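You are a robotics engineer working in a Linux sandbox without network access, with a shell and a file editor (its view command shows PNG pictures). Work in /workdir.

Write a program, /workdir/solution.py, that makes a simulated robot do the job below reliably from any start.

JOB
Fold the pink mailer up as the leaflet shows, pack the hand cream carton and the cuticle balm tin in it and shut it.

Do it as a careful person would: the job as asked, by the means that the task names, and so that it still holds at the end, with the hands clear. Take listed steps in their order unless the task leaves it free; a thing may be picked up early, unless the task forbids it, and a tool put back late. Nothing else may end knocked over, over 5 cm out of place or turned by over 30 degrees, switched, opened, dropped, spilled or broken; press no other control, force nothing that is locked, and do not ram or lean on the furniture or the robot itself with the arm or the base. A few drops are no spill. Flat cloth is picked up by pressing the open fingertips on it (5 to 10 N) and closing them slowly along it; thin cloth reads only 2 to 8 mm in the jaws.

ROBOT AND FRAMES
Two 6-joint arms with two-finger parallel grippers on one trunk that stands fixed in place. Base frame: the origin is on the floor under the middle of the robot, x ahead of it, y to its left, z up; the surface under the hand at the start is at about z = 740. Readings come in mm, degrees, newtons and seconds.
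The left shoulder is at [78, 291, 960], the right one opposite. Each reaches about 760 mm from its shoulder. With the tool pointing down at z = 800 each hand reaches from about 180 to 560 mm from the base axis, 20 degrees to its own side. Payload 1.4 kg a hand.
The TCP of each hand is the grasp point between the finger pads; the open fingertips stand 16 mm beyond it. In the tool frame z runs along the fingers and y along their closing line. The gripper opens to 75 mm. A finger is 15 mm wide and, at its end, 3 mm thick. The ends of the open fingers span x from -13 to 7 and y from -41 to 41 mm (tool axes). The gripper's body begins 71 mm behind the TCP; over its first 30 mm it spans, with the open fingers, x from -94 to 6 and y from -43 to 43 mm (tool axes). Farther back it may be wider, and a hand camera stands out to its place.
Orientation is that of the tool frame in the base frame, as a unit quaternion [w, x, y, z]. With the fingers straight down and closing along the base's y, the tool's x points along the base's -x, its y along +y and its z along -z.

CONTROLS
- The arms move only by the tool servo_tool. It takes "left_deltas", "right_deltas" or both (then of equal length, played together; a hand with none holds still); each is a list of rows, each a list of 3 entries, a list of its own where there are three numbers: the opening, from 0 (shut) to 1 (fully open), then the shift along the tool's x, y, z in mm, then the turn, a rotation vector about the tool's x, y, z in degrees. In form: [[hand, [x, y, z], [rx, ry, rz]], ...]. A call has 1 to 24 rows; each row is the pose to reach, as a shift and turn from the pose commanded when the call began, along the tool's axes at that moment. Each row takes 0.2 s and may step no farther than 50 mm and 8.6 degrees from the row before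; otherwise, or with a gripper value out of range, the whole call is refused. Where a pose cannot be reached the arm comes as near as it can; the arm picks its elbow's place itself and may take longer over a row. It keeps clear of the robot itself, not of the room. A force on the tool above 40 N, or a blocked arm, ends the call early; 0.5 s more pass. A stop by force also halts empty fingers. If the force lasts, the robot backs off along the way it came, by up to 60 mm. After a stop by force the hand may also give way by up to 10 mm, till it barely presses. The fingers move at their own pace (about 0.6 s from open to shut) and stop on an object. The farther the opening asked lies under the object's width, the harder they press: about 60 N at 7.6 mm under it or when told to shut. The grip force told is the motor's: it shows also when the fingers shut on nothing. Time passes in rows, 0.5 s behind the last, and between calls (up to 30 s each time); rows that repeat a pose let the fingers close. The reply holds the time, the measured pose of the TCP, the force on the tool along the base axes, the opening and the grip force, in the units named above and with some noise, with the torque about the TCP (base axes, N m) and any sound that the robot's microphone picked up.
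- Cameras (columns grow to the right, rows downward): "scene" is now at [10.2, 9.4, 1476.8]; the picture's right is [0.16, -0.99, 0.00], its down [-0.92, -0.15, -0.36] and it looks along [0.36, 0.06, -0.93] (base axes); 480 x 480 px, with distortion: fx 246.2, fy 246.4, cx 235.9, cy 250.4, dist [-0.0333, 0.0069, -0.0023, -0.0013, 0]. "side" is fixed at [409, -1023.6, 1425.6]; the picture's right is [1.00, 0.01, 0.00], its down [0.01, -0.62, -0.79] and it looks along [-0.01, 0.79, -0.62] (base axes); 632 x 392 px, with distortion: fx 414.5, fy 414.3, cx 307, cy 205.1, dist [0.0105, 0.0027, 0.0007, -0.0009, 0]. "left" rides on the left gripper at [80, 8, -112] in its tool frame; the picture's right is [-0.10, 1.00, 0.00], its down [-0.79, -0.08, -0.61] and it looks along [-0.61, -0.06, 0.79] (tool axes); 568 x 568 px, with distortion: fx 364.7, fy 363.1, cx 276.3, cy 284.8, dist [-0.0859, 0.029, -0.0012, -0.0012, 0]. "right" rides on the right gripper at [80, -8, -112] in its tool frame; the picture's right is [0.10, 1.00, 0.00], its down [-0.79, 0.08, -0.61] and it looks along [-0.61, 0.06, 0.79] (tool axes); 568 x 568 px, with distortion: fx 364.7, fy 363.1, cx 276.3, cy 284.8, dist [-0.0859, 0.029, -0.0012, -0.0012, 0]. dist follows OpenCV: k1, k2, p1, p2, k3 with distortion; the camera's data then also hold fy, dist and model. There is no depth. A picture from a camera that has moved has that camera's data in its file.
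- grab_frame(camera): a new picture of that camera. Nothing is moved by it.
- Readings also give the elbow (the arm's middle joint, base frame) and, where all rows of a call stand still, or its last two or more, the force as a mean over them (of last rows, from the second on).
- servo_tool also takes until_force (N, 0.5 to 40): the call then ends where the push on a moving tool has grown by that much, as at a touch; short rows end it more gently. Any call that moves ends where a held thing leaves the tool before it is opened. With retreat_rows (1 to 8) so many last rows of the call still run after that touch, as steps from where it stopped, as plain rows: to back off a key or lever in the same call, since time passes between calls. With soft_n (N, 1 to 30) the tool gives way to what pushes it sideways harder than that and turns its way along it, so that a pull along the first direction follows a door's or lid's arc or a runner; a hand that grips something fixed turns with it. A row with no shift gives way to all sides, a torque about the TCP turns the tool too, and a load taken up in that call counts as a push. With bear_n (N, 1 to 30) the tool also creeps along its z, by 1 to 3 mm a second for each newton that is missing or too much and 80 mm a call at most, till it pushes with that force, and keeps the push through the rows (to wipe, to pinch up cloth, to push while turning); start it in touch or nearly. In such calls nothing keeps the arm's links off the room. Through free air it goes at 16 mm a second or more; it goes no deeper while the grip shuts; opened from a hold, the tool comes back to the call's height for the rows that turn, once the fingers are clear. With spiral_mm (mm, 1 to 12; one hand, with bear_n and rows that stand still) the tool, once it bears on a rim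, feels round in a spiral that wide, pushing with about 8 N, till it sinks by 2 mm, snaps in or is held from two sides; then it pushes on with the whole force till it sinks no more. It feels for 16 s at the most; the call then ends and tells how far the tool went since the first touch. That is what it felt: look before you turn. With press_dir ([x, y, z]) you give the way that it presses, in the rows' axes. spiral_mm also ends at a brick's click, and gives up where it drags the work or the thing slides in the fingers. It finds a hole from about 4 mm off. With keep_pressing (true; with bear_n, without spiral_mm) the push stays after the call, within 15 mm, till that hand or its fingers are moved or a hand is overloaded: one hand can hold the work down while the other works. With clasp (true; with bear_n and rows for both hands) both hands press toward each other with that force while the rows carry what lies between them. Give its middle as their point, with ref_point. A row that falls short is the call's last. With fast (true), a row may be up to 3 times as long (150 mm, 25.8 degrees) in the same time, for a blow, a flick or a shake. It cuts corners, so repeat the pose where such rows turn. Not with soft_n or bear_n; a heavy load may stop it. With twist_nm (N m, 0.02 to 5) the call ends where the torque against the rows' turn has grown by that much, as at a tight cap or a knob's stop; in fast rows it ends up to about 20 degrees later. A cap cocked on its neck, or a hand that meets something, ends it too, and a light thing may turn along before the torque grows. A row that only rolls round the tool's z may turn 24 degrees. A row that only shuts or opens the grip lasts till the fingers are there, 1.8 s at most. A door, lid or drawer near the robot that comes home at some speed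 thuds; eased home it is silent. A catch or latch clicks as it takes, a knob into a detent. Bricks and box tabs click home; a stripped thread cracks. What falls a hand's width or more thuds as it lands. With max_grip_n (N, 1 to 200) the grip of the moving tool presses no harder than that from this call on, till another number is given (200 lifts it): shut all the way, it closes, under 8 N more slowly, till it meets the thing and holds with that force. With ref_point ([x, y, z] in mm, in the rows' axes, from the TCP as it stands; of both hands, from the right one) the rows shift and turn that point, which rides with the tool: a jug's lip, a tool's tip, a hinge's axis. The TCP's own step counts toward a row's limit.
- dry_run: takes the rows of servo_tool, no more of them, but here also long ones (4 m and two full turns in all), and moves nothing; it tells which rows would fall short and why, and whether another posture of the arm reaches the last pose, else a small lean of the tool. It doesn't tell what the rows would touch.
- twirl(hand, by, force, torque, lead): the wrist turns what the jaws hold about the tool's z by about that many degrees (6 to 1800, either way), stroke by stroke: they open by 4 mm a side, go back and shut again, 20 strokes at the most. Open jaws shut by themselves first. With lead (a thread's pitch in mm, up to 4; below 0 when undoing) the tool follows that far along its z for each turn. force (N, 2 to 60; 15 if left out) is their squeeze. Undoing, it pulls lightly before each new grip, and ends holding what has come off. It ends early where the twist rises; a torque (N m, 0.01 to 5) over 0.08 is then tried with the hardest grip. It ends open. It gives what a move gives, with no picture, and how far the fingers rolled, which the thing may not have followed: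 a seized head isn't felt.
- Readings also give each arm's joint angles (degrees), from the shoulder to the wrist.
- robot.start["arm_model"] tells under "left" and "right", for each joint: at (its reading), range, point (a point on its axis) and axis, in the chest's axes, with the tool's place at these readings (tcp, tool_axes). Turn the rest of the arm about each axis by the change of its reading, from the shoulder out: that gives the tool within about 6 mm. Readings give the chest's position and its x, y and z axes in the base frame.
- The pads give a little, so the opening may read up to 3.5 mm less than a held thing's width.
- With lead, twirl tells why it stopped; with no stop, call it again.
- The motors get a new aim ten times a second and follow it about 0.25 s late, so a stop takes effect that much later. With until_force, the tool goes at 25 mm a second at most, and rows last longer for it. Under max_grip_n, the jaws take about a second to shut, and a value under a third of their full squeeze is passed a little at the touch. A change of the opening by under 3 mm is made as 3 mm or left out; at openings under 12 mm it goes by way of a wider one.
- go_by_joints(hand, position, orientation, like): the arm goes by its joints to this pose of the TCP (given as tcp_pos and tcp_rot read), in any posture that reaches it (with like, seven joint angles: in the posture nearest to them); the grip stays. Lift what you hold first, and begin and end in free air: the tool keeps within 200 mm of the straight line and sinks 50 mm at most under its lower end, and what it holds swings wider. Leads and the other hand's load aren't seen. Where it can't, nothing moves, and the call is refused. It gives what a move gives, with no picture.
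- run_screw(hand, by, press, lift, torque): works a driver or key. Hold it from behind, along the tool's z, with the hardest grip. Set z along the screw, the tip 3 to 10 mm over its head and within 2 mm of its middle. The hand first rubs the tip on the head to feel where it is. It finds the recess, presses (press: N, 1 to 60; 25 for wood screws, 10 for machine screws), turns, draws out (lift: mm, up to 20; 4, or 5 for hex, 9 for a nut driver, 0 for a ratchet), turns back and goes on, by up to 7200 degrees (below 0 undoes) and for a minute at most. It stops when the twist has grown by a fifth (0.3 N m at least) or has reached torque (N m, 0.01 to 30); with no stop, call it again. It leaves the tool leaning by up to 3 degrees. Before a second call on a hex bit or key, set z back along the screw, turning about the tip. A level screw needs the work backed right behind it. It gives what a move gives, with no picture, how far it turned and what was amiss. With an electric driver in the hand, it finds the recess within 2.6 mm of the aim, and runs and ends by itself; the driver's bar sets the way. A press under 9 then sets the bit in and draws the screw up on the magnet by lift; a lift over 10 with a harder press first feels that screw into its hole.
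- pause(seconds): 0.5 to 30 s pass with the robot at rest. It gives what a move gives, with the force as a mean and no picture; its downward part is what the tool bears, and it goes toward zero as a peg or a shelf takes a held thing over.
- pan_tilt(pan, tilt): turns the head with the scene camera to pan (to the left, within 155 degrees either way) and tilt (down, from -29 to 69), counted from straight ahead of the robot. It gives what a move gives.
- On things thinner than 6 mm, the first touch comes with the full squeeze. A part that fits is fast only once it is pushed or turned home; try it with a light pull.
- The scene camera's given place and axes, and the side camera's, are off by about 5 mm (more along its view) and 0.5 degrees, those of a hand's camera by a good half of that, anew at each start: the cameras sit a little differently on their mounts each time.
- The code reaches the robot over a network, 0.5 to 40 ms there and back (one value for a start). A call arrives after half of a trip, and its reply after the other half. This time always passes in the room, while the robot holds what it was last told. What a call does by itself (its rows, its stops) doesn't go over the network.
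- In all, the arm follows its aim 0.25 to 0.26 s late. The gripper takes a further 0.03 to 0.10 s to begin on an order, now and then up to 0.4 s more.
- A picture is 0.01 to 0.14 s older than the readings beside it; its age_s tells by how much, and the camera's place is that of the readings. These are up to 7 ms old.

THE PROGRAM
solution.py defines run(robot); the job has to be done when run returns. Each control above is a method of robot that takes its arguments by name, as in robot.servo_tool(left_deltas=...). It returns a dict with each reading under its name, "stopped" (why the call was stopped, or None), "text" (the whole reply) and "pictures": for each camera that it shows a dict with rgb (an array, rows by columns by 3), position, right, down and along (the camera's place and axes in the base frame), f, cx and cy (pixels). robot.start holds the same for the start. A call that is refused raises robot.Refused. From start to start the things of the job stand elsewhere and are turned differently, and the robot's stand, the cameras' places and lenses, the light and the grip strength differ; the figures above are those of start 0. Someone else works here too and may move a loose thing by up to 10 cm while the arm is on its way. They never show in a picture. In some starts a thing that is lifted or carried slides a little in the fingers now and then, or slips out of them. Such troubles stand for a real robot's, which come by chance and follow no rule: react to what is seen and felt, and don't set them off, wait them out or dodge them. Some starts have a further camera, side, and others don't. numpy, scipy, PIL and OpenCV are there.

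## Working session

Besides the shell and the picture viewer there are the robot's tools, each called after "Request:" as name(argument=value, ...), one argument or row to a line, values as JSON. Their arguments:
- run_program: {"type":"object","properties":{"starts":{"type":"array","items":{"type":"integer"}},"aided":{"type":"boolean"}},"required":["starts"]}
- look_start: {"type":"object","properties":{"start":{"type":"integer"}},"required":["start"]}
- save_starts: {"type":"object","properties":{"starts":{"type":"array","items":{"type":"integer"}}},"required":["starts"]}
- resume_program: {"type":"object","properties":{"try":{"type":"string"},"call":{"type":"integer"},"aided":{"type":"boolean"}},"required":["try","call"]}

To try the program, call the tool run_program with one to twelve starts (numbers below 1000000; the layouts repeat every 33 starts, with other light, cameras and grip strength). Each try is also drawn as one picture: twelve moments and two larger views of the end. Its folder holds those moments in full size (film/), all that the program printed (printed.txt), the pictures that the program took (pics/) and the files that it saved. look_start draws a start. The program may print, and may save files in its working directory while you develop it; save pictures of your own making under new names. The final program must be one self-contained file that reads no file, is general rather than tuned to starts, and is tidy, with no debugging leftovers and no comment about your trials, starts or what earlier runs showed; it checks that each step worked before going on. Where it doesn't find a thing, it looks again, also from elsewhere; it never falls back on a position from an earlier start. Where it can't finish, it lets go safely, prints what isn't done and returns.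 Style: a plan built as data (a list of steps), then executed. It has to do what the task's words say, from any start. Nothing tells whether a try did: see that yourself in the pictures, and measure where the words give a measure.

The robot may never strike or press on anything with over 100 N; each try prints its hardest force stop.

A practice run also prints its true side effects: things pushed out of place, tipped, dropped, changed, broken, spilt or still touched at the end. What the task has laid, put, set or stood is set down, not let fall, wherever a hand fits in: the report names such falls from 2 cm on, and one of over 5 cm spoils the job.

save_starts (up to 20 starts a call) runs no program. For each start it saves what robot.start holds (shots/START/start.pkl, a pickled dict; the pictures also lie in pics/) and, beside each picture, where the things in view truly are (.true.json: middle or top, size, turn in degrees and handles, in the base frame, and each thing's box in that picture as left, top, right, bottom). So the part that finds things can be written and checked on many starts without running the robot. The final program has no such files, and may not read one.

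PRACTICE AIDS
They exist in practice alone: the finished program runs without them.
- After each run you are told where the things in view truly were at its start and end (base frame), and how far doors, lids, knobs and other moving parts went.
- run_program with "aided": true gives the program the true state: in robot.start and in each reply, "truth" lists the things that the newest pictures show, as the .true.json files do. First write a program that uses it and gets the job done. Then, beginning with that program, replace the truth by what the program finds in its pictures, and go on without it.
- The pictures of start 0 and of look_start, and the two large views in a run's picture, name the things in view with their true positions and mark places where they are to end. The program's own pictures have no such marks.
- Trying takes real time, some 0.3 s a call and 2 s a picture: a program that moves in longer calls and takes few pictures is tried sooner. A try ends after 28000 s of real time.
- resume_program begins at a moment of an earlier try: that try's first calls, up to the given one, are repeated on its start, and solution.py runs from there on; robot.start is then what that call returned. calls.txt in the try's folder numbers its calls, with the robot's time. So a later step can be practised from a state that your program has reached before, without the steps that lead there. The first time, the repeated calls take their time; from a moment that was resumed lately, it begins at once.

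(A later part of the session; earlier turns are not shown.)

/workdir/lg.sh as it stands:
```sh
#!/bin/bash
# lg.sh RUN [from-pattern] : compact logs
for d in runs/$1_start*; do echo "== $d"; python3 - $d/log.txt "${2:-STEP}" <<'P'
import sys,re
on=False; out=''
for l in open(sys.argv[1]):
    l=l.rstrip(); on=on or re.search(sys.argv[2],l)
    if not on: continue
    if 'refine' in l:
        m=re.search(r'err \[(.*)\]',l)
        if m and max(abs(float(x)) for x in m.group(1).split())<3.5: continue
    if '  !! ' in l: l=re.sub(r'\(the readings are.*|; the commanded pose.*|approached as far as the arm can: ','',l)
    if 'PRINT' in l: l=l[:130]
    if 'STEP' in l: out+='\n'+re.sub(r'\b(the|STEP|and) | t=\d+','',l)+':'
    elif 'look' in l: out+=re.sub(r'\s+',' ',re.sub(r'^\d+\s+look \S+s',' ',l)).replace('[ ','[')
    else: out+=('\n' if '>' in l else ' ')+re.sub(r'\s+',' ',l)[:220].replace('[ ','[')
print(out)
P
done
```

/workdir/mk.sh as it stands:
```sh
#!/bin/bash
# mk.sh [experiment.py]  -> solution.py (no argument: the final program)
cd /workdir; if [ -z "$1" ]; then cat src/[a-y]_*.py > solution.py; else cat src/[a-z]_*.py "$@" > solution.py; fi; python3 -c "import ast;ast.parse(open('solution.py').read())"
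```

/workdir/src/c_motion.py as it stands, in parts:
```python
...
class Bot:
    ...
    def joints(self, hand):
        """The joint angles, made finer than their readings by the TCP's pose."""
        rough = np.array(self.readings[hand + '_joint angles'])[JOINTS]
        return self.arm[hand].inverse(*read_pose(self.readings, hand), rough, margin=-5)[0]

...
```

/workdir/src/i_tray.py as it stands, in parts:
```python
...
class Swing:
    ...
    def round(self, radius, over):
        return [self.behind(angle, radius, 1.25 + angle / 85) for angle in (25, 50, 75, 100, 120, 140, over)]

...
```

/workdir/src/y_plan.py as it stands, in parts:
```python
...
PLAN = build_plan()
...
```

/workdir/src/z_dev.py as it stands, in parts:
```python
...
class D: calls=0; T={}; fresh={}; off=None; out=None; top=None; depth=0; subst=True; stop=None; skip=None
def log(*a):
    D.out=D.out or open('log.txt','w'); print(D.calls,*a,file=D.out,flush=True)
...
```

```bash
cd /workdir; ./lg.sh 063 | cut -c1-330
```

```text
== runs/063_start10

0 find blank calibrate: 66 thing carton [258 350 72] 0.85 err [9. -1. 181.] 66 thing lm tin [511 -156 0] 0.74 err [6. 1. -90.] 66 offset [6.9 0.3 -0.5] 66 blank [368.9 -13.7 18.5] edge 188.0 lead right carton [258 350 72] true [259.1 352.2 -109.5] lm tin [511 -156 0] true [510.7 -158. 89.5] [368.9 -13.7 18.5] err[-0.8 -0.4 0. ]
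70 put hand cream carton aside: 73 thing carton [259 358 71] 0.89 err [-0.1 5.8 180.5] 83 !! ['stopped in row 3 (left hand): the force on the tool passed its limit at 40 N  83 PRINT put the hand cream carton aside: stopped in row 3 (left hand): the force on the tool passed its limit at 40 N (the readin [368.9 -13.7 18.5] err[-0.
90 put hand cream carton aside: 93 thing carton [260 359 70] 0.88 err [0.9 6.8 179.5] [368.9 -13.7 18.5] err[-1.1 0. 0. ]
115 put cuticle balm tin aside: 117 thing lm tin [515 -157 0] 0.76 err [4.3 1. -89.5] [368.9 -13.7 18.5] err[-1. -0.3 0. ]
135 lay blank sideways: [394.5 -60. -0.5] err[0.1 -0.8 0.7]
144 lift front wall: 149 !! ['stopped in row 14 (right hand): the held thing left the tool 150 !! ['stopped in row 1 (right hand): the held thing left the tool [394.6 -59. -0.5] err[0. -1.2 0.7] front=13
156 lift front wall: [394.6 -59. -0.5] err[0.3 0.4 0.8] front=31
170 lift tuck flap: [394.6 -59. 0.5] err[-0.2 -0.3 -0.1] front=31 tuck=18
184 lift tuck flap: [394.6 -59. 0.5] err[-0.3 0.6 0.1] front=31 tuck=38
198 raise back wall: [394.6 -57. 0.5] err[0.3 -1.4 -0. ] front=31 back=38 tuck=23(+3)
214 fold front back wall up: [394.6 -51. 0.5] err[0.7 0.7 0.4] front=83 back=83 tuck=23
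231 turn box to face robot: [417. -5.2 -74.5] err[0.1 -0.1 0.2] front~83 back~79 tuck=23
240 turn box to face robot: [420.1 3.8 -89.5] err[1.2 -0.1 -0. ] front~83 back~78 tuck~25
248 lift left side: [420.1 1.8 -89.5] err[1.2 0.6 0.2] front~83 back~78 tuck~25 LI=18
259 lift left side: [422.1 3.8 -89.5] err[0.3 0.1 0.5] front~81 back~77 tuck~25 LI=34
272 lift right side: [422.1 3.8 -89.5] err[0.5 0.2 0.3] front~81 back~77 tuck~25 LI=34 RI=19
285 lift right side: [423.1 3.8 -89.5] err[1.2 0.9 0. ] front~81 back~77 tuck~25 LI=34 RI=35
296 fold left ears in: [424.1 3.8 -89.5] err[0.3 -0.2 0.2] front~68 back~62 tuck~25 LFE=103 LBE=98 LI=35 RI=35
314 fold right ears in: 323 !! ['stopped in row 19 (right hand): the force on the tool passed its limit at 40 N  323 PRINT fold the right ears in: stopped in row 19 (right hand): the force on the tool passed its limit at 40 N (the readings are [424.1 3.8 -89.5] err[0.4 0.1 0.3] front~67 back~62 tuck~25 LFE=103 LBE=98 LI=35 RFE=1
333 fold right ears in: 337 !! ['stopped in row 24 (right hand): the force on the tool passed its limit at 40 N  337 PRINT fold the right ears in: stopped in row 24 (right hand): the force on the tool passed its limit at 40 N (the readings are [426.1 1.8 -89.5] err[0.3 0.1 0.4] front~67 back~63 tuck~25 LFE=100(+3) LBE=97(+3) LI=
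347 fold right ears in: 351 !! ['stopped in row 24 (right hand): the force on the tool passed its limit at 40 N  351 PRINT fold the right ears in: stopped in row 24 (right hand): the force on the tool passed its limit at 40 N (the readings are [428.1 0.8 -89.5] err[-0.1 0. 0.5] front~67 back~64 tuck~25 LFE=100 LBE=97(+3) LI=34 R
361 fold right ears in: [430. -1.3 -89.5] err[-0.2 0.9 0.4] front~68 back~64 tuck~26 LFE=98(+3) LBE=97(+3) LI=34 RFE=102 RBE=99 RI=35
374 set walls upright: [433.1 1.7 -89.5] err[-0.5 -1. 0.3] front~84 back~83 tuck~25 LFE=98 LBE=97 LI=34 RFE=102 RBE=99 RI=35
386 roll left side in: 406 !! ['stopped in row 1 (left hand): the force on the tool passed its limit at 40 N  406 PRINT roll the left side in: stopped in row 1 (left hand): the force on the tool passed its limit at 40 N (the readings are fr [457. -6.5 -90.5] err[-0.3 0.1 0.5] front=75 back~81 tuck=23 LFE=88(+9) LBE=92(+5) LO=49 
416 roll left side in: 432 !! ['stopped in row 10 (left hand): the arm was blocked (hand on something outside) 432 PRINT roll the left side in: stopped in row 10 (left hand): the arm was blocked (hand on something outside); the commanded pos [450.1 2.6 -78.5] err[-0.8 -0.1 0.6] front=80 back~78 tuck=23 LFE=83(+13) LBE=88(+5) LO=
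442 roll left side in: 459 !! ['stopped in row 7 (left hand): the arm was blocked 459 PRINT roll the left side in: stopped in row 7 (left hand): the arm was blocked; the commanded pose is now the measured one [453.1 3.5 -77.5] err[0.2 -0. 0.8] front~80 back~76 tuck=23 LFE=84 LBE=90 LO=13 LT=11 LI=93(+3) RFE=102 RBE~100 RI=34
469 roll left side in: 484 !! ['stopped in row 7 (left hand): the arm was blocked (hand on something outside) 484 PRINT roll the left side in: stopped in row 7 (left hand): the arm was blocked (hand on something outside); the commanded pose [454.1 4.5 -76.5] err[-0.2 -0.1 0.3] front~81 back~73 tuck=23 LFE=83 LBE=90 LO=12 LT=11(-
== runs/063_start28

0 find blank calibrate: 66 thing carton [669 347 121] 0.74 err [-11. -11. 181.] 66 thing lm tin [548 -312 0] 0.65 err [-18. -3. 163.] 66 offset [-14.4 -5.7 -0.7] 66 blank [439.6 11.3 299.3] edge 288.0 lead right carton [669 347 121] true [670. 349.3 -60.7] lm tin [548 -312 0] true [547.4 -316.2 -163.7] [439.6 11.3 299.3] err[-0.
70 put hand cream carton aside: 72 thing carton [677 350 124] 0.81 err [7. 0.7 184.7] 80 thing carton [689 373 155] 0.78 err [-0.4 -2.1 179.7] 80 thing lm tin [548 -313 0] 0.66 err [0.6 3.2 163.7] [439.6 11.3 299.3] err[-1.1 -0.7 -0.1]
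84 put hand cream carton aside: 86 thing carton [705 369 155] 0.83 err [15.6 -6.1 179.7] [439.6 11.3 299.3] err[-1. -0.8 -0.1]
111 put cuticle balm tin aside: 113 thing lm tin [552 -320 0] 0.76 err [4.6 -3.8 163.7] [439.6 11.3 299.3] err[-1.1 -0.7 -0.1]
135 lay blank sideways: [420.1 -28.5 334.3] err[-2.2 -0.9 -0.4]
144 lay blank sideways: [393.8 -54.1 354.3] err[-2.3 -0.4 0.3]
153 lift front wall: [394.8 -51.1 354.3] err[-2.3 -0.3 0.2] front=14
164 lift front wall: [394.8 -49.1 354.3] err[-2.3 -0.5 0.3] front=34
174 lift tuck flap: [393.8 -51.1 355.3] err[-1.7 0.5 -0.6] front=34 tuck=17
184 lift tuck flap: [393.8 -50.1 355.3] err[-2. 0.1 -0.4] front=34 tuck=35
198 raise back wall: [394.8 -49.1 355.3] err[-1.8 -1.4 -0.4] front=34 back=37 tuck=24
214 fold front back wall up: [397.9 -46.2 349.3] err[-1.9 -0.4 0.4] front=83 back=82 tuck=24
229 turn box to face robot: [416.4 -7.4 290.3] err[-1. -1. -0.2] front~84 back~78 tuck=24
237 turn box to face robot: [425.5 1.5 270.3] err[1.2 -1.7 0.1] front~83 back~79 tuck~26 LI=-0(+3) RI=-0(+4)
245 lift left side: [425.5 0.5 270.3] err[0.7 -0.5 0.1] front~84 back~78 tuck~25 LI=21 RI=-0(+4)
259 lift left side: [426.5 0.4 271.3] err[0.6 -0.2 -0.4] front~84 back~78 tuck~25 LI=38 RI=-0(+3)
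273 lift right side: [426.5 2.4 270.3] err[-0.1 0.8 0.2] front~84 back~77 tuck~25 LT=-0(+3) LI=38 RI=17
286 lift right side: [426.5 1.4 270.3] err[0.2 0.2 0.2] front~84 back~77 tuck~25 LI=38 RI=33
300 fold left ears in: [427.5 2.4 271.3] err[-1. -1. -0.5] front~72 back~62 tuck~26 LFE=103 LBE=98 LI=38 RI=33
318 fold right ears in: [426.5 2.4 269.3] err[-1.1 -0.4 -0. ] front~67 back~62 tuck~26 LFE=102 LBE=98 LI=38 RFE=103 RBE=103 RI=34
336 set walls upright: [427.5 3.4 269.3] err[-0.6 -1.1 -0.2] front~84 back~82 tuck~25 LFE=102 LBE=98 LI=38 RFE=102 RBE=102 RI=34
348 roll left side in: 363 !! ['stopped in row 7 (left hand): the arm was blocked 363 PRINT roll the left side in: stopped in row 7 (left hand): the arm was blocked; the commanded pose is now the measured one [428.5 2.4 272.3] err[-1.2 -1.8 0.2] front~83 back~78 tuck=24 LFE=89(+14) LBE=88(+7) LO=6 LI=84(+5) RFE=102 RBE~102 RI=33
373 roll left side in: 388 !! ['stopped in row 10 (left hand): the arm was blocked (hand on something outside) 388 PRINT roll the left side in: stopped in row 10 (left hand): the arm was blocked (hand on something outside); the commanded pos [427.6 7.4 273.3] err[-0.8 -0.7 -0.1] front~81 back~77 tuck=24 LFE=83(+3) LBE=86 LO=6 LT
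398 roll left side in: 414 !! ['stopped in row 10 (left hand): the arm was blocked (hand on something outside) 414 PRINT roll the left side in: stopped in row 10 (left hand): the arm was blocked (hand on something outside); the commanded pos [425.6 11.5 276.3] err[-0.6 -0.9 -0.5] front~82 back~76 tuck=24 LFE=83 LBE=89 LO=6 LT=1 
424 roll left side in: 442 !! ['stopped in row 7 (left hand): the arm was blocked (hand on something outside) 442 PRINT roll the left side in: stopped in row 7 (left hand): the arm was blocked (hand on something outside); the commanded pose [424.7 15.5 278.3] err[-1.4 -0.1 0.1] front~81 back~75 tuck=24 LFE=83 LBE=89 LO=7 LT=1(+4
== runs/063_start3

0 find blank calibrate: 66 thing carton [489 438 95] 0.82 err [7. 0. 180.] 66 thing lm tin [485 -140 0] 0.68 err [11. 3. -23.] 66 offset [8.8 -0.1 0.7] 66 blank [451.8 227.9 180.7] edge 264.0 lead left carton [489 438 95] true [488.1 438.4 -84.3] lm tin [485 -140 0] true [487.6 -142.7 23.7] [451.8 227.9 180.7] err[-1.1 -0.2 0. ]
70 put hand cream carton aside: 73 thing carton [489 441 96] 0.81 err [0.9 2.6 180.3] [451.8 227.9 180.7] err[-1.4 -0.6 0. ]
96 put cuticle balm tin aside: 98 thing lm tin [491 -141 0] 0.78 err [3.4 1.7 -23.7] [451.8 227.9 180.7] err[-0.7 -0.3 0.1]
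123 lay blank sideways: [392.9 66.1 177.7] err[-1.8 0.1 -0.5]
132 lift front wall: 142 !! ['stopped in row 1 (left hand): the held thing left the tool [392. 62.1 177.7] err[-2.1 0.5 -0.2] front=18
147 lift front wall: 155 !! ['stopped in row 3 (left hand): the force on the tool passed its limit at 40 N  155 PRINT lift the front wall: stopped in row 3 (left hand): the force on the tool passed its limit at 40 N (the readings are from [393. 59.1 178.7] err[-2. 0.2 -0.2] front=14
162 lift front wall: [392. 56.1 178.7] err[-1.4 -0.7 -0.1] front=31
176 lift tuck flap: [392. 57.1 178.7] err[-2. -0.2 -0.1] front=31 tuck=17
190 lift tuck flap: [392.1 55.1 178.7] err[-2.3 0.2 -0.2] front=31 tuck=33
200 raise back wall: [392.1 54.1 178.7] err[-2.1 1. -0.2] front=31 back=37 tuck=24(+3)
216 fold front back wall up: [392.1 48.1 178.7] err[-1.6 -0.5 -0.5] front=84 back=82 tuck=24
233 turn box to face robot: [418.7 3.4 254.7] err[-1.7 1.8 -0. ] front~82 back~79 tuck=24
242 turn box to face robot: [418.7 2.4 269.7] err[0.3 -0. 0.2] front~83 back~79 tuck~25 LI=-0(+3)
250 lift left side: [419.8 -0.6 270.7] err[0.1 0.9 -0.2] front~83 back~78 tuck~25 LI=16
263 lift left side: [419.8 -0.6 270.7] err[0.4 1.4 -0.2] front~84 back~78 tuck~25 LI=30
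273 lift right side: [419.8 0.4 270.7] err[0.2 2.1 -0.3] front~84 back~78 tuck~25 LI=30 RI=18
287 lift right side: [421.8 0.5 269.7] err[1.2 1.2 0.1] front~83 back~78 tuck~25 LI=30 RI=34
301 fold left ears in: [421.8 0.5 270.7] err[-0.9 0.9 -0.3] front~71 back~61 tuck~25 LFE=103 LBE=97 LI=30 RI=34
319 fold right ears in: [421.8 0.5 270.7] err[-0.9 1.2 -0.4] front~67 back~62 tuck~26 LFE=102 LBE=97 LI=30 RFE=103 RBE=96 RI=34
337 set walls upright: [422.8 0.5 270.7] err[-1.3 0.9 -0.6] front~84 back~82 tuck~25 LFE=102 LBE=97 LI=30 RFE=102 RBE=96 RI=34
349 roll left side in: 364 !! ['stopped in row 1 (left hand): the held thing left the tool 365 !! ['stopped in row 3 (right hand): the arm was blocked 365 PRINT roll the left side in: stopped in row 3 (right hand): the arm was blocked; the commanded pose is now the measured one [418.7 7.4 274.7] err[-0.9 0.7 -0.4] front=84 back~
375 roll left side in: [424.7 5.5 265.7] err[-0.7 0.8 -0.3] front=83 back~81 tuck=24 LFE=103(-13) LBE=97(-8) LO=37 LT=70(-51) LI=41(+55) RFE=100 RBE~97 RI=34 406 SUBST ['LFE', 'LT', 'LI']
406 roll left side in: 422 !! ['stopped in row 7 (left hand): the arm was blocked (hand on something outside) 422 PRINT roll the left side in: stopped in row 7 (left hand): the arm was blocked (hand on something outside); the commanded pose [428.6 10.6 265.7] err[-0.8 0.8 -0.7] front=79 back~77 tuck=24 LFE=98(+3) LBE=97(+3) LO=2
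432 roll left side in: 446 !! ['stopped in row 10 (left hand): the arm was blocked (hand on something outside) 446 PRINT roll the left side in: stopped in row 10 (left hand): the arm was blocked (hand on something outside); the commanded pos [430.6 12.6 264.7] err[-1.2 0.2 0.3] front=84 back~77 tuck=24 LFE=102 LBE=97 LO=22 LT=70
== runs/063_start32

0 find blank calibrate: 66 thing carton [512 252 2] 0.85 err [2. 4. 180.] 66 thing lm tin [549 -319 0] 0.71 err [3. 6. 139.] 66 offset [1.4 3.9 0.3] 66 blank [425.4 -29.1 279.3] edge 208.0 lead right carton [512 252 2] true [509.9 252.4 -177.7] lm tin [549 -319 0] true [549. -320.4 -138.7] [425.4 -29.1 279.3] err[-0.3 -0.6 -0.1]
70 put hand cream carton aside: 72 thing carton [518 253 2] 0.87 err [8.1 0.6 179.7] [425.4 -29.1 279.3] err[-0.2 -0.6 -0.1]
93 put cuticle balm tin aside: 95 thing lm tin [553 -321 0] 0.76 err [4. -0.6 138.7] [425.4 -29.1 279.3] err[-0.5 -0.5 -0.1]
116 lay blank sideways: [394.5 -48.2 355.3] err[-0.1 -0.8 -0.1]
125 lift front wall: [394.5 -48.2 355.3] err[-0.3 -0.3 0. ] front=16
137 lift front wall: [394.5 -47.2 355.3] err[-0.3 0. -0. ] front=31
151 lift tuck flap: [394.6 -50.2 355.3] err[-0.9 0.4 0.1] front=31 tuck=16
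165 lift tuck flap: [393.6 -49.2 355.3] err[-0.4 0.1 0.4] front=31 tuck=32
179 raise back wall: [394.5 -48.2 355.3] err[-0.8 -0.7 0.2] front=31 back=37 tuck=23
193 fold front back wall up: [396.5 -43.2 355.3] err[-0.5 -0.5 -0. ] front=83 back=83 tuck=23
208 turn box to face robot: [411.4 -12.1 291.3] err[-0.3 -0.8 0.3] front~82 back~81 tuck=23
216 turn box to face robot: [420.3 1.9 270.3] err[2.4 -0.8 0.2] front~82 back~81 tuck~24 LI=0(+3) RI=-0(+4)
224 lift left side: [420.3 -1.1 270.3] err[1.8 0. 0.5] front~83 back~80 tuck~24 LI=18 RI=-0(+3)
238 lift left side: [421.3 -0.1 270.3] err[1.1 -0.1 0.3] front~83 back~80 tuck~24 LI=34 RI=-0(+3)
249 lift right side: [421.3 1.9 270.3] err[1.5 -0.3 -0. ] front~83 back~79 tuck~24 LI=34 RI=18
260 lift right side: [423.3 0.9 270.3] err[0.7 -0.3 -0.5] front~83 back~79 tuck~24 LI=34 RI=34
271 fold left ears in: [423.3 1.9 270.3] err[-0.2 -0.8 -0.2] front~70 back~61 tuck~24 LFE=103 LBE=96 LI=34 RI=34
289 fold right ears in: 298 !! ['stopped in row 19 (right hand): the force on the tool passed its limit at 40 N  298 PRINT fold the right ears in: stopped in row 19 (right hand): the force on the tool passed its limit at 40 N (the readings are [423.3 0.9 270.3] err[0.7 -0.3 -0.2] front~67 back~62 tuck~24 LFE=102 LBE=96 LI=34 RFE
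308 fold right ears in: 312 !! ['stopped in row 24 (right hand): the force on the tool passed its limit at 40 N  312 PRINT fold the right ears in: stopped in row 24 (right hand): the force on the tool passed its limit at 40 N (the readings are [425.3 -1.1 270.3] err[0.5 -0.3 0.1] front~67 back~62 tuck~24 LFE=100 LBE=96 LI=34 RFE
322 fold right ears in: 326 !! ['stopped in row 24 (right hand): the force on the tool passed its limit at 40 N  326 PRINT fold the right ears in: stopped in row 24 (right hand): the force on the tool passed its limit at 40 N (the readings are [427.3 -3. 270.3] err[0.3 -0.3 0.1] front~67 back~63 tuck~25 LFE=98 LBE=96 LI=34 RFE=1
336 fold right ears in: [429.3 -5. 270.3] err[-0.1 -0.2 0. ] front~67 back~63 tuck~25 LFE=98 LBE=96 LI=34 RFE=102 RBE=100 RI=35
349 set walls upright: [432.3 -3. 270.3] err[-0.1 -0.9 -0.2] front~83 back~82 tuck~24 LFE=98 LBE=96 LI=34 RFE=102 RBE=100 RI=35
361 roll left side in: 388 !! ['stopped in row 13 (left hand): the held thing left the tool 389 !! ['stopped in row 16 (right hand): the arm was blocked (hand on something outside) 389 PRINT roll the left side in: stopped in row 16 (right hand): the arm was blocked (hand on something outside); the commanded po [445.3 -6.9 273.3]
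396 roll left side in: 409 !! ['stopped in row 1 (left hand): the force on the tool passed its limit at 43 N  409 PRINT roll the left side in: stopped in row 1 (left hand): the force on the tool passed its limit at 43 N (the readings are fr [444.3 -4. 286.3] err[0.6 -0.4 -0.4] front=75 back~76 tuck=23 LFE=84 LBE=83 LO=43 LI=68(+
419 turn box to face robot: [414.3 0.9 269.3] err[0. -0.7 0.1] front~76 back~75 tuck=23 LFE=84 LBE=83 LO=42 LI=68(+3) RFE=102 RBE~100 RI=33
427 roll left side in: 454 !! ['stopped in row 20 (right hand): the force on the tool passed its limit at 40 N  454 PRINT roll the left side in: stopped in row 20 (right hand): the force on the tool passed its limit at 40 N (the readings are  [403.1 29.8 252.3] err[-0.2 -1.1 -0.5] front=77 back~64 tuck~24 LFE=84 LBE=90(-4) LO=48
464 turn box to face robot: [421.3 6.9 265.3] err[0.1 -2.4 0.1] front=77 back~67 tuck=23 LFE=84 LBE=90 LO=40 LI=70(+3) RFE=92 RBE~91 RI=33
472 roll left side in: 499 !! ['stopped in row 20 (right hand): the force on the tool passed its limit at 40 N  499 PRINT roll the left side in: stopped in row 20 (right hand): the force on the tool passed its limit at 40 N (the readings are  [416.1 29.9 248.3] err[-0.1 -0.1 -0.1] front=69 back~63 tuck~24 LFE=101(-15) LBE=96(-3)
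```

```bash
cd /workdir; cat > e1.py <<'E'
D.stop='roll the right'; D.traced={'roll':3}; D.cams=('scene',)
PLAN[:]=[s._replace(tries=1) if s.name.startswith('roll') else s for s in PLAN]
E
./mk.sh e1.py; sed -n '/^def roll_side/,/^def /p' dev/act.py | head -50; grep -n "def " dev/act.py | tr '\n' ' '
```

```text
3:def reach(h,p): return np.linalg.norm((np.asarray(p)-BASE[h])[:2]) 4:def radial(h,p,lean=None): 8:def wrap(a): return (a+180)%360-180 10:def plan_drag(now,goal,edge=230): 24:def drag(B,now,goal,P=7,mu=.6): 36:    def __init__(s,f,at,out): 38:    def P(s,*p): return s.o+s.Q@np.array(p,float) 39:    def V(s,*p): return s.Q@np.array(p,float) 40:    def R(s,lean,back=0): return frame(s.V(-sd(back),-sd(lean)*cd(back),-cd(lean)*cd(back)),s.V(1,0,0)) 41:    def inv(s,p): return s.Q.T@(p-s.o) 42:    def arc(s,t,r,push=0,off=4,R=None,w=0): return W(s.P(0,r*cd(t)+off*sd(t),1.5+r*sd(t)-off*cd(t)),R,w,s.V(0,-push*sd(t),push*cd(t))) 43:def lift_pose(C,d,z,t,w,g=None,f=None,n=1,back=0): 46:def edge_lift(B,h,C,width,d=9,roll=40,back=0): 54:def hold(f,u,v,R,force=12): return [W(f.P(u,v,30),R,0),W(f.P(u,v,9),n=2),W(f.P(u,v,3),n=2),W(f=[0,0,-force])] 55:def unhold(B,h,up=60): 57:def easy(B,h,p,R): 64:def via(B,h,p,R,w=None): return W(p,easy(B,h,p,R),w) 65:def fold_front(B,f,t=144): 70:def fold_back(B,f,t=144): 82:def ang(x,name): return x[3+CREASES.index(name)] 83:def look_way(B,h,target,w=75): 86:def plan_carry(B,now,goal,wall): 100:def carry(B,x,goal): 110:def put(x,**k): 112:def slant(f,k,lean,az): 115:def hold_floor(B,h,f,force=12,u=5): 118:def fold_ear(B,h,wall,end=156): 120:    def way(phi,r=38,push=0,up=0): 127:def nudge_walls(B,h): 132:def fold_side(B,h): 134:    def way(t,psi,lean,w,push=0,back=45,r=48): 151:def lift_side(B,h): 154:def grasp_R(az,tilt=35): 156:def pick(B,h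,xy,az,width): 161:def pack(B,h,u,z,width): 167:def hold_item(B,h,f,u,z,force=20): 171:def fold_wing(B,h,end=160): 173:    def grip(phi,r,w,az=None,n_=1): 179:    def way(phi,r=42,push=0,up=0): 187:def on_tuck(x,lid,tuck,u,r,off=0): 189:def hold_ridge(B,h,f,force=20): 192:def shut_lid(B,h): 194:    def tool(b,s): return f.R([-k*sd(s),cd(s)*sd(b),-cd(s)*cd(b)],[k,0,0]) 195:    def grip(t,r,w,n=1,l=l0): return W(on_tuck(x,l,t,k*10,r)[0],tool(l+t,np.interp(l+t,[16,60],[40,25])),w,None,n) 200:    def way(l,t,b,ml=0,mt=0,off=2,w=36,s=15): 210:def vee(B,h,x,l,t,a,r,ml=0,mt=0,off=2,up=0,s=15): 214:def insert(B,h,part=0): 216:    def hook(l,b,ml=0,w=72,a=20,off=2,up=0): 
```

Request:
resume_program(
  try="runs/063_start28",
  call=348,
  aided=true,
)

```text
start 28: the program ran to its end; ended at 781 s after 132 calls; force stops 0; side effects: none; picture: runs/064_start28/film.png
truly, at the start (base frame, mm): pink mailer middle [454.0, 17.0, 741.0], turned -60.0 degrees; hand cream carton middle [680.0, 358.0, 750.0], turned -60.0 degrees; pink mailer inside top [458.0, 19.0, 743.0], turned -60.0 degrees; cuticle balm tin middle [566.0, -309.0, 749.0], turned -163.0 degrees; pink mailer front wall middle [378.0, -27.0, 741.0], turned to 0.0 degrees (shut 90.0, open 0.0); pink mailer right front ear middle [437.0, -126.0, 741.0], turned to -0.0 degrees (shut 90.0, open 0.0); pink mailer left front ear middle [322.0, 73.0, 741.0], turned to -0.0 degrees (shut 90.0, open 0.0); pink mailer right outer wall middle [517.0, -91.0, 741.0], turned to -0.0 degrees (shut 90.0, open 0.0); pink mailer right wall top middle [534.0, -121.0, 741.0], turned to 0.0 degrees (shut 90.0, open 0.0); pink mailer left outer wall middle [392.0, 125.0, 741.0], turned to -0.0 degrees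 (shut 90.0, open 0.0); pink mailer left inner wall middle [357.0, 185.0, 741.0], turned to 0.0 degrees (shut 90.0, open 0.0); pink mailer right inner wall middle [551.0, -151.0, 741.0], turned to 0.0 degrees (shut 90.0, open 0.0); pink mailer left wall top middle [374.0, 156.0, 741.0], turned to 0.0 degrees (shut 90.0, open 0.0); pink mailer back wall middle [530.0, 61.0, 741.0], turned to -0.0 degrees (shut 90.0, open 0.0); pink mailer right back ear middle [587.0, -39.0, 741.0], turned to 0.0 degrees (shut 90.0, open 0.0); pink mailer left back ear middle [472.0, 160.0, 741.0], turned to 0.0 degrees (shut 90.0, open 0.0)
truly, at the end (base frame, mm): pink mailer middle [439.0, 11.0, 741.0], turned -88.0 degrees; hand cream carton middle [364.0, 397.0, 750.0], turned 19.0 degrees; pink mailer inside top [443.0, 11.0, 743.0], turned -88.0 degrees; cuticle balm tin middle [386.0, -385.0, 749.0], turned -180.0 degrees; pink mailer left inner wall middle [433.0, 194.0, 770.0], turned to 44.2 degrees (shut 90.0, open 0.0); pink mailer right inner wall middle [445.0, -178.0, 759.0], turned to 33.4 degrees (shut 90.0, open 0.0); pink mailer left wall top middle [433.0, 170.0, 747.0], turned to -0.6 degrees (shut 90.0, open 0.0)
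truly, parts that move: pink mailer front wall turns from 90 (shut) to 0 (open) degrees: 0 at the start, 0 to 139.7 on the way, 81.8 at the end; pink mailer right front ear turns from 90 (shut) to 0 (open) degrees: -0 at the start, -6.8 to 172 on the way, 102.5 at the end; pink mailer left front ear turns from 90 (shut) to 0 (open) degrees: -0 at the start, -6.8 to 172 on the way, 82.9 at the end; pink mailer right outer wall turns from 90 (shut) to 0 (open) degrees: -0 at the start, -0.1 to 0.4 on the way, 0.2 at the end; pink mailer right wall top turns from 90 (shut) to 0 (open) degrees: 0 at the start, -0.9 to 2.6 on the way, 0.9 at the end; pink mailer left outer wall turns from 90 (shut) to 0 (open) degrees: -0 at the start, -0.6 to 23 on the way, 4.4 at the end; pink mailer left inner wall turns from 90 (shut) to 0 (open) degrees: 0 at the start, 0 to 87.4 on the way, 44.2 at the end; pink mailer right inner wall turns from 90 (shut) to 0 (open) degrees: 0 at the start, 0 to 61.6 on the way, 33.4 at the end
roll the left side in: stopped in row 3 (left hand): the arm was blocked (hand on something outside); the commanded pose is now the measured one
Stopped: could not roll the left side in. Not done: roll the left side in; roll the right side in; pack the hand cream carton; pack the cuticle balm tin; fold the left wing; fold the right wing; fold the tuck flap; shut the lid.
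```

```bash
cd /workdir; grep '>' runs/064_start28/log.txt | sed 's/front=[0-9]* //; s/tuck=[0-9]* //; s/RFE.*RI=[0-9]*//' | cut -c1-220 | tail -22; sed -n '132,150p' dev/act.py; ls runs/064_start28/film
```

```text
435    >  [428.5   4.4 269.3] back=82 LFE=92 LBE=90 LO=4 LI=44 RFE=102 RBE=102 | l[-89  36   1] d[52.7 86.8 75.5] w2 r[-7 -4  3] d[-57.1  61.4  77.1] w0
437    >  [429.5   4.4 269.3] back=81 LFE=83 LBE=85 LO=5 LI=44 RFE=102 RBE=102 | l[-91  48  12] d[ 0  0 -0] w13 r[-13   3  14] d[-0 -0 -0] w0
439    >  [428.5   4.4 269.3] back=81 LFE=83 LBE=85 LO=5 LI=44 RFE=102 RBE=102 | l[-92  48  11] d[-1  -1.6 -1.5] w13 r[-10   1  11] d[ 3.3 -3.6 -4.4] w0
441    >  [428.5   4.4 269.3] back=81 LFE=83 LBE=85 LO=5 LI=44 RFE=102 RBE=102 | l[-93  48  11] d[-1  -1.7 -1.6] w13 r[ 13 -27  43] d[ -0.1  -5  -11.6] w0
443    >  [428.5   4.4 269.3] back=81 LFE=83 LBE=85 LO=5 LI=44 RFE=102 RBE=102 | l[-93  48  11] d[-1.1 -1.8 -1.7] w13 r[ 11 -23 100] d[  2.9  -7.3 -20.9] w0
445    >  [428.5   4.4 269.3] back=81 LFE=83 LBE=85 LO=5 LI=44 RFE=102 RBE=102 | l[-93  48  11] d[-1.1 -1.8 -1.7] w13 r[ 12 -25 120] d[  1.8  -7  -21.3] w0
447    >  [428.5   4.4 269.3] back=81 LFE=78 LBE=85 LO=4 LI=44 RFE=102 RBE=102 | l[-91  47  10] d[2.3 0.2 0.3] w33 r[ 12 -25 120] d[  2   -6.8 -21.1] w0
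449    >  [424.5   5.5 271.3] back=80 LFE=83 LBE=85 LO=4 LI=44 RFE=102 RBE=102 | l[-94   8  34] d[ -3.2  -6.1 -11.9] w33 r[ 12 -21 120] d[  1.9  -6.7 -21 ] w0
451    >  [424.5   5.5 271.3] back=80 LFE=83 LBE=85 LO=4 LI=44 RFE=102 RBE=102 | l[-92  12  91] d[ -4.7  -8.9 -19.5] w33 r[ 12 -21 120] d[  1.9  -6.7 -20.8] w0
453    >  [424.5   5.5 271.3] back=80 LFE=83 LBE=85 LO=4 LI=44 RFE=102 RBE=102 | l[-91  12 112] d[ -2.3  -6.4 -19 ] w33 r[ 12 -21 121] d[  1.8  -6.6 -20.7] w0
455    >  [424.5   5.5 271.3] LFE=83 LBE=85 LO=4 LI=44 RFE=102 RBE=102 | l[-120    2  128] d[ -1.3  -7.5 -19.6] w43 r[ 86 -20 140] d[  3   -6.2 -17.9] w17
457    >  [424.5   5.5 271.3] LFE=83 LBE=85 LO=4 LI=44  | l[-148  -13  148] d[ -2.1  -6.8 -17.1] w52 r[153 -28 159] d[  1.6  -5.8 -15.1] w34
459    >  [424.5   5.5 271.3] LFE=83 LBE=85 LO=4 LI=44  | l[-170  -29  170] d[ -2.3  -4  -13.5] w62 r[208 -42 179] d[ -1.1  -4.8 -10.2] w51
461    >  [424.5   5.5 271.3] LFE=83 LBE=85 LO=4 LI=44  | l[-182  -49  189] d[ -1.2  -0.8 -13.2] w71
463    >  [424.5   5.5 271.3] LFE=83 LBE=85 LO=4 LI=44  |
468    >  [424.5   5.5 271.3] LFE=83 LBE=85 LO=4 LI=44  |
470    >  [424.5   5.5 271.3] LFE=83 LBE=85 LO=4 LI=44  |
472    >  [424.5   5.5 271.3] LFE=83 LBE=85 LO=4 LI=44  |
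474    >  [424.5   5.5 271.3] LFE=83 LBE=85 LO=4 LI=44  |
476    >  [424.5   5.5 271.3] LFE=83 LBE=85 LO=4 LI=44  |
478    >  [424.5   5.5 271.3] LO=4 LI=44 RI=33 |
480    >  [424.5   5.5 271.3] LI=44 RI=33 |
def fold_side(B,h):
    f=F(B.x); k=UK[h]; o=OTHER[h]; C=Crease(f,(k*93.3,25),(k,0)); e=lambda a:np.array([0,cd(a),sd(a)])
    def way(t,psi,lean,w,push=0,back=45,r=48):
        R=C.R(lean,back); y=R[:,1]*np.sign(R[:,1]@C.Q[:,1]); m=e(psi-90)
        return W(C.P(*([0,0,1.5]+63*e(t)+r*e(psi)+4*m))+y*w/2,R,w,C.V(*-push*m))
    B.move(**{h:[W(C.P(20,160,60),C.R(50,10),0),W(C.P(0,145,10),n=3)]}); B.settle(h)
    B.move(**{h:[W(C.P(0,116,10)),way(5,30,50,0,1,10),way(25,50,45,0,2,15),way(45,70,35,30,2,22),way(65,90,30,62,2,30),way(88,115,25,62,2,35)]},step=20); put(B.x,**{h+'_outer':90,h+'_inner':25})
    B.move(**{h:[way(92,135,20,62,3,38),way(92,155,14,62,3,42),way(92,172,8,62,3)]},step=20); put(B.x,**{h+'_top':14,h+'_inner':77}); tell(B,B.x)
    B.move(**{h:[way(92,p,(225-p)/7,5-53*cd(p),3,45) for p in (190,208,225)]},step=15); put(B.x,**{h+'_top':70,h+'_inner':70}); tell(B,B.x); show(B,f,hands=[h])
    R=C.R(0,50); press=lambda P:np.r_[0,0,-P,np.cross(R@[.006,0,-.087],[0,0,-P])]
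    B.move(**{h:[W(C.P(-17,-7,30),R,26,[0,0,0],4),W(w=18,n=3)]},kw=dict(max_grip_n=20)); B.settle(h); tell(B,B.x); show(B,f,hands=[h])
    B.move(**{h:[W(C.P(-17,-6,19),n=3),W(C.P(-17,-5,16),f=press(22)),W(n=2)]}); tell(B,B.x); show(B,f,hands=[h])
    n=B.clicks
    for attempt in range(5):
        B.move(**{h:[W(w=0,f=press(22)),W(n=6)]},kw=dict(max_grip_n=25)); put(B.x,**{h+'_top':90,h+'_inner':90}); tell(B,B.x); show(B,f,hands=[h])
        if B.clicks>n: break
        B.move(**{h:[W(w=13),W(f=press(26)),W(n=5)]}); tell(B,B.x); show(B,f,hands=[h])
        if B.clicks>n: break
    B.move(**{h:[W(f=[0,0,0]),W(w=50,n=3),W(C.P(40,0,100))]},kw=dict(max_grip_n=200)); B.x=tell(B,B.x)
00_0s.png
01_299s.png
02_714s.png
03_727s.png
04_738s.png
05_747s.png
06_758s.png
07_764s.png
08_768s.png
09_771s.png
10_778s.png
11_781s.png
```

```bash
cd /workdir; grep '>' runs/064_start28/log.txt | sed 's/front=[0-9]* //; s/tuck=[0-9]* //; s/RFE=[0-9]* //; s/RBE=[0-9]* //; s/RI=[0-9]*//; s/ r\[.*//' | cut -c1-220 | grep -B16 '^435'
```

```text
403    >  [428.5   3.4 269.3] back=82 LFE=102 LBE=98 LO=6 LI=45 | l[-79  13  74] d[1.4 2.7 6 ] w62
405    >  [428.5   3.4 269.3] back=82 LFE=102 LBE=98 LO=6 LI=45 | l[-78  11  56] d[0.6 0.2 5.5] w62
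407    >  [428.5   3.4 269.3] back=82 LFE=102 LBE=98 LO=6 LI=45 | l[-85  10  33] d[-0.9 -2.8  2.2] w54
409    >  [428.5   3.4 269.3] back=82 LFE=102 LBE=98 LO=6 LI=45 | l[-95  13  18] d[-1.4 -2.2  2.8] w42
411    >  [428.5   3.4 269.3] back=82 LFE=102 LBE=98 LO=6 LI=45 | l[-88  36  28] d[1.8 3  7.1] w30
413    >  [428.5   3.4 269.3] back=82 LFE=102 LBE=98 LO=6 LI=45 | l[-84  41  29] d[2.8 1.3 5.9] w20
415    >  [428.5   3.4 269.3] back=82 LFE=102 LBE=98 LO=6 LI=45 | l[-85  41  29] d[2.7 1.2 5.7] w17
417    >  [428.5   3.4 269.3] back=82 LFE=102 LBE=98 LO=6 LI=45 | l[-85  41  30] d[ 0.8 -3.7  2.3] w17
419    >  [428.5   3.4 269.3] back=82 LFE=102 LBE=98 LO=6 LI=45 | l[-84  44  30] d[ 2.1 -3.1  2 ] w17
421    >  [428.5   3.4 269.3] back=82 LFE=102 LBE=98 LO=6 LI=45 | l[-84  43  30] d[ 5   0  -2.8] w17
423    >  [428.5   3.4 269.3] back=82 LFE=102 LBE=98 LO=6 LI=45 | l[-87  42  19] d[4.2 1.8 7 ] w17
425    >  [428.5   3.4 269.3] back=82 LFE=100 LBE=98 LO=6 LI=45 | l[-89  36   8] d[31  49.5 53.4] w17
427    >  [428.5   3.4 269.3] back=82 LFE=96 LBE=96 LI=45 | l[-93  36   2] d[49.9 86.4 75.6] w17
429    >  [428.5   3.4 269.3] back=82 LFE=96 LBE=96 LI=45 | l[-93  36   1] d[49.8 86.4 75.5] w17
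431    >  [428.5   4.4 269.3] back=82 LFE=92 LBE=90 LO=4 LI=44 | l[-89  36   1] d[52.7 86.8 75.5] w2
433    >  [428.5   4.4 269.3] back=82 LFE=92 LBE=90 LO=4 LI=44 | l[-89  36   1] d[52.7 86.8 75.5] w2
435    >  [428.5   4.4 269.3] back=82 LFE=92 LBE=90 LO=4 LI=44 | l[-89  36   1] d[52.7 86.8 75.5] w2
```

```bash
cd /workdir; grep '>' runs/064_start28/log.txt | sed 's/front=[0-9]* //; s/tuck=[0-9]* //; s/RFE=[0-9]* //; s/RBE=[0-9]* //; s/RI=[0-9]*//; s/ r\[.*//; s/back.*LBE=98//' | cut -c1-220 | grep -B13 '^403'; cat mont.py
```

```text
377    >  [428.5   3.4 269.3]  LI=38 | l[-244   -1   90] d[ 1.3 -1.6  2.3] w11
379    >  [428.5   3.4 269.3]  LI=38 | l[-246   11   52] d[-1.2 -2.7  2.5] w0
381    >  [428.5   3.4 269.3]  LI=38 | l[-234   21   16] d[ 0.6 -3.5  1.8] w0
383    >  [428.5   3.4 269.3]  LI=38 | l[-234   24   10] d[-0.5 -2.6  2.2] w0
385    >  [428.5   3.4 269.3]  LI=38 | l[-236   26   10] d[ 0.7 -1.6  1.7] w0
387    >  [428.5   3.4 269.3]  LI=38 | l[-237   27   10] d[ 0.9 -0.6  2 ] w0
389    >  [428.5   3.4 269.3]  LI=38 | l[-236   22    8] d[ 2.1 -3.2 -7.1] w0
391    >  [428.5   3.4 269.3]  LI=38 | l[-236   22    9] d[ 3.8 -6.9 -8.1] w0
393    >  [428.5   3.4 269.3]  LI=38 | l[-199   24   21] d[-0.8 -1.4 -4.8] w0
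395    >  [428.5   3.4 269.3]  LO=10 LT=4 LI=49 | l[-184   25   54] d[-2.8 -1.8 -6.3] w0
397    >  [428.5   3.4 269.3]  LO=23 LT=8 LI=59 | l[-169   25   80] d[-5.1 -0.4 -5 ] w20
399    >  [428.5   3.4 269.3]  LO=14 LT=7 LI=61 | l[-143   25   95] d[-4.1  1.7 -3.3] w62
401    >  [428.5   3.4 269.3]  LO=21 LT=11 LI=87 | l[-103   24   97] d[-6.1  3.2 -3.4] w62
403    >  [428.5   3.4 269.3]  LO=6 LI=45 | l[-79  13  74] d[1.4 2.7 6 ] w62
import sys,glob
from PIL import Image,ImageDraw
# mont.py dir pattern cols scale x0 y0 x1 y1 [first last]
d,pat,cols,sc=sys.argv[1],sys.argv[2],int(sys.argv[3]),float(sys.argv[4]); box=tuple(map(int,sys.argv[5:9])) if len(sys.argv)>8 and sys.argv[7]!='0' else None
fs=[f for f in sorted(glob.glob(f'runs/{d}/pics/*{pat}.png')) if '/000_' not in f]
if len(sys.argv)>9: fs=[fs[int(i)] for i in sys.argv[9].split(',')] if ',' in sys.argv[9] else eval('fs['+sys.argv[9]+']')
ims=[Image.open(f).crop(box) if box else Image.open(f) for f in fs]; ims=[i.resize((int(i.width*sc),int(i.height*sc)),Image.LANCZOS) for i in ims]
w=max(i.width for i in ims);h=max(i.height for i in ims); W=Image.new('RGB',(w*cols,h*((len(ims)+cols-1)//cols)))
for k,(i,f) in enumerate(zip(ims,fs)): ImageDraw.Draw(i).text((3,3),f.split('/')[-1][:-4],fill=(0,255,255)); W.paste(i,(k%cols*w,k//cols*h))
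W.save('v.png'); print(W.size,len(fs))
```

```bash
cd /workdir; cat > e1.py <<'E'
D.stop='set the walls'; D.traced={'fold the right ears':4}; D.cams=('scene',)
PLAN[:]=[s._replace(tries=2) if s.name.startswith('fold the right ears') else s for s in PLAN]
_t=trace
def trace(bot,r,hands,note=''):
    _t(bot,r,hands,str(np.round(r['right_wrist_force']))+str(bot.joints('right').round()))
E
./mk.sh e1.py; cat > tr.sh <<'E'
#!/bin/bash
# tr.sh RUN sed-expr : traces
grep '>\|!!\|STEP\|look' runs/$1_start*/log.txt | sed -E "s/ +/ /g; s/\[ /[/g; s/\(the readings.*//; ${2:-}" | cut -c1-200
E
chmod +x tr.sh
```

```text
(no output)
```

Request:
resume_program(
  try="runs/063_start32",
  call=308,
  aided=true,
)

```text
start 32: the program ran to its end; ended at 642 s after 73 calls; force stops 1, the hardest at 40 N; side effects: none; picture: runs/065_start32/film.png
truly, at the start (base frame, mm): pink mailer middle [424.0, -33.0, 741.0], turned -81.0 degrees; hand cream carton middle [510.0, 248.0, 750.0], turned -178.0 degrees; pink mailer inside top [427.0, -32.0, 743.0], turned -81.0 degrees; cuticle balm tin middle [546.0, -325.0, 749.0], turned -139.0 degrees; pink mailer left inner wall middle [393.0, 159.0, 741.0], turned to 0.0 degrees (shut 90.0, open 0.0); pink mailer right inner wall middle [454.0, -224.0, 741.0], turned to 0.0 degrees (shut 90.0, open 0.0); pink mailer left wall top middle [399.0, 125.0, 741.0], turned to 0.0 degrees (shut 90.0, open 0.0); pink mailer right wall top middle [448.0, -191.0, 741.0], turned to 0.0 degrees (shut 90.0, open 0.0); pink mailer right front ear middle [356.0, -160.0, 741.0], turned to -0.0 degrees (shut 90.0, open 0.0)
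truly, at the end (base frame, mm): pink mailer middle [425.0, -5.0, 741.0], turned -90.0 degrees; hand cream carton middle [367.0, 393.0, 750.0], turned -163.0 degrees; pink mailer inside top [429.0, -5.0, 743.0], turned -90.0 degrees; cuticle balm tin middle [367.0, -399.0, 749.0], turned -154.0 degrees; pink mailer right inner wall middle [424.0, -194.0, 759.0], turned to 34.8 degrees (shut 90.0, open 0.0); pink mailer left inner wall middle [425.0, 183.0, 759.0], turned to 34.1 degrees (shut 90.0, open 0.0); pink mailer right front ear middle [378.0, -90.0, 779.0], turned to 102.6 degrees (shut 90.0, open 0.0); pink mailer right wall top middle [424.0, -165.0, 742.0], turned to 0.3 degrees (shut 90.0, open 0.0); pink mailer left front ear middle [379.0, 80.0, 779.0], turned to 101.5 degrees (shut 90.0, open 0.0); pink mailer left wall top middle [425.0, 155.0, 742.0], turned to 0.3 degrees (shut 90.0, open 0.0); pink mailer right lid wing middle [533.0, -111.0, 848.0], turned to 0.1 degrees (shut 90.0, open 0.0); pink mailer right outer wall middle [424.0, -130.0, 742.0], turned to 0.0 degrees (shut 90.0, open 0.0); pink mailer left lid wing middle [533.0, 100.0, 848.0], turned to 0.2 degrees (shut 90.0, open 0.0); pink mailer left outer wall middle [425.0, 120.0, 742.0], turned to 0.1 degrees (shut 90.0, open 0.0); pink mailer right back ear middle [472.0, -92.0, 780.0], turned to 97.6 degrees (shut 90.0, open 0.0); pink mailer left back ear middle [472.0, 82.0, 780.0], turned to 96.2 degrees (shut 90.0, open 0.0)
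truly, parts that move: pink mailer left inner wall turns from 90 (shut) to 0 (open) degrees: 0 at the start, 0 to 62.4 on the way, 34.1 at the end; pink mailer right inner wall turns from 90 (shut) to 0 (open) degrees: 0 at the start, 0 to 63.3 on the way, 34.8 at the end; pink mailer left wall top turns from 90 (shut) to 0 (open) degrees: 0 at the start, -0.9 to 2.5 on the way, 0.3 at the end; pink mailer right wall top turns from 90 (shut) to 0 (open) degrees: 0 at the start, -1.2 to 1.9 on the way, 0.3 at the end; pink mailer right front ear turns from 90 (shut) to 0 (open) degrees: -0 at the start, -6.1 to 172 on the way, 102.6 at the end; pink mailer left lid wing turns from 90 (shut) to 0 (open) degrees: 0 at the start, 0 to 0.2 on the way, 0.2 at the end; pink mailer left back ear turns from 90 (shut) to 0 (open) degrees: 0 at the start, -12.4 to 162 on the way, 96.2 at the end; pink mailer left outer wall turns from 90 (shut) to 0 (open) degrees: -0 at the start, -0.2 to 0.8 on the way, 0.1 at the end
```

```bash
cd /workdir; ./tr.sh 065 's/(front|tuck|LFE|LBE|LI|RFE)=[0-9]+ //g; s/ l\[[^w]*w[0-9]+//' | grep -B9 -A1 '!!' | head -30
```

```text
(no output)
```

```bash
cd /workdir; ./tr.sh 065 's/(front|tuck|LFE|LBE|LI|RFE)=[0-9]+ //g; s/ l\[[^w]*w[0-9]+//' | head -30; cat runs/065_start32/printed.txt | head
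```

```text
308 STEP fold the right ears in t=588
310 > [2. -0. 0.][6. 6. 105. 57. 66. -59.] [423.3 0.9 270.3] RI=34 |
312 > [2. -0. 1.][6. 6. 105. 57. 66. -59.] [423.3 0.9 270.3] back=62 RI=34 |
314 > [3. 0. 0.][6. 6. 105. 57. 66. -59.] [423.3 0.9 270.3] back=62 RI=34 |
316 > [3. -0. 1.][6. 6. 105. 57. 66. -59.] [423.3 0.9 270.3] back=62 RI=34 |
319 > [4. -0. -0.][7. 6. 105. 57. 66. -59.] [423.3 0.9 270.3] back=62 |
321 > [3. -1. 0.][7. 6. 105. 57. 66. -59.] [423.3 0.9 270.3] back=62 |
323 > [2. -1. 1.][7. 6. 105. 57. 66. -59.] [425.3 -1.1 270.3] back=62 |
325 > [3. 0. 1.][7. 6. 105. 57. 66. -59.] [425.3 -1.1 270.3] back=62 |
327 > [-6. 1. -1.][3. 23. 91. 60. 57. -43.] [425.3 -1.1 270.3] back=62 RI=34 | r[201 -3 176] d[-0.7 -1.4 -2.1] w54
329 > [-3. -0. -0.][0. 40. 77. 63. 48. -27.] [425.3 -1.1 270.3] back=62 RI=34 | r[186 34 148] d[-0.4 -1.3 -1.1] w32
331 > [-6. 2. 0.][-3. 56. 63. 66. 39. -12.] [425.3 -1.1 270.3] back=62 RI=34 | r[179 66 113] d[0.2 -1.1 -0.9] w11
333 > [1. -0. 2.][-4. 69. 57. 61. 34. -2.] [425.3 -1.1 270.3] back=62 RI=34 | r[175 82 52] d[5.9 3.1 2 ] w0
335 > [-4. 0. 2.][-3. 75. 55. 56. 34. -1.] [425.3 -1.1 270.3] back=62 RI=34 | r[169 86 8] d[5.4 1 1.1] w0
337 > [7. -2. -4.][2. 71. 64. 43. 33. 7.] [425.3 -1.1 270.3] back=62 RI=34 | r[131 77 5] d[4.4 -0.4 -9.9] w0
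339 > [6. -3. -2.][3. 55. 92. 18. 37. 21.] [425.3 -1.1 270.3] back=70 RBE=34 RI=34 | r[125 49 21] d[9.6 8.3 -11.4] w0
341 > [4. -1. -2.][7. 43. 114. -6. 49. 45.] [425.3 -1.1 270.3] back=72 RBE=81 RI=35 | r[102 30 30] d[6.6 2.5 -10.6] w0
343 > [4. -2. -4.][15. 37. 123. -18. 67. 66.] [425.3 -1.1 270.3] back=72 RBE=117 RI=35 | r[78 31 31] d[5.5 -2.7 -13.1] w0
345 > [-3. -3. 2.][22. 37. 120. -14. 84. 83.] [425.3 -1.1 270.3] back=64 RBE=154 RI=35 | r[60 50 30] d[4.7 -3.5 -3.2] w0
347 > [-6. -3. 3.][23. 38. 119. -13. 87. 87.] [425.3 -1.1 270.3] back=64 RBE=163 RI=35 | r[58 54 25] d[4.6 -4.2 -4.9] w0
350 > [-2. 1. 2.][17. 37. 123. -16. 73. 71.] [425.3 -1.1 270.3] back=64 RBE=121 RI=35 | r[75 32 25] d[1.1 1 -5.6] w0
352 > [-2. 1. 2.][9. 41. 118. -11. 55. 51.] [425.3 -1.1 270.3] back=64 RBE=98 RI=35 | r[99 31 30] d[0.9 1.1 -1.4] w0
354 > [3. 0. -2.][2. 47. 103. 14. 39. 25.] [425.3 -1.1 270.3] back=64 RBE=98 RI=35 | r[129 29 42] d[-0.1 -5.6 -15 ] w0
356 > [-0. 2. -3.][-1. 44. 95. 33. 36. 15.] [425.3 -1.1 270.3] back=64 RBE=98 RI=35 | r[150 31 89] d[-0.5 -4 -12.9] w0
358 > [4. 0. -2.][1. 32. 99. 39. 44. -5.] [425.3 -1.1 270.3] back=64 RBE=98 RI=35 | r[162 8 119] d[1 2.9 -5.6] w20
360 > [2. -0. -0.][3. 21. 103. 46. 52. -25.] [425.3 -1.1 270.3] back=64 RBE=98 RI=35 | r[180 -18 148] d[0.3 3.2 -5.6] w40
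362 > [3. -1. 0.][5. 9. 108. 52. 60. -44.] [425.3 -1.1 270.3] back=64 RBE=98 RI=35 | r[203 -47 177] d[-1 3.1 -3.9] w60
364 > [5. -0. 0.][7. 0. 111. 57. 66. -59.] [425.3 -1.1 270.3] back=64 RBE=98 |
366 > [3. -2. 1.][7. 0. 111. 57. 66. -59.] [426.3 -1.1 270.3] back=64 RBE=98 |
368 > [3. -1. 0.][7. 0. 111. 57. 66. -59.] [426.3 -1.1 270.3] back=64 RBE=98 |
```

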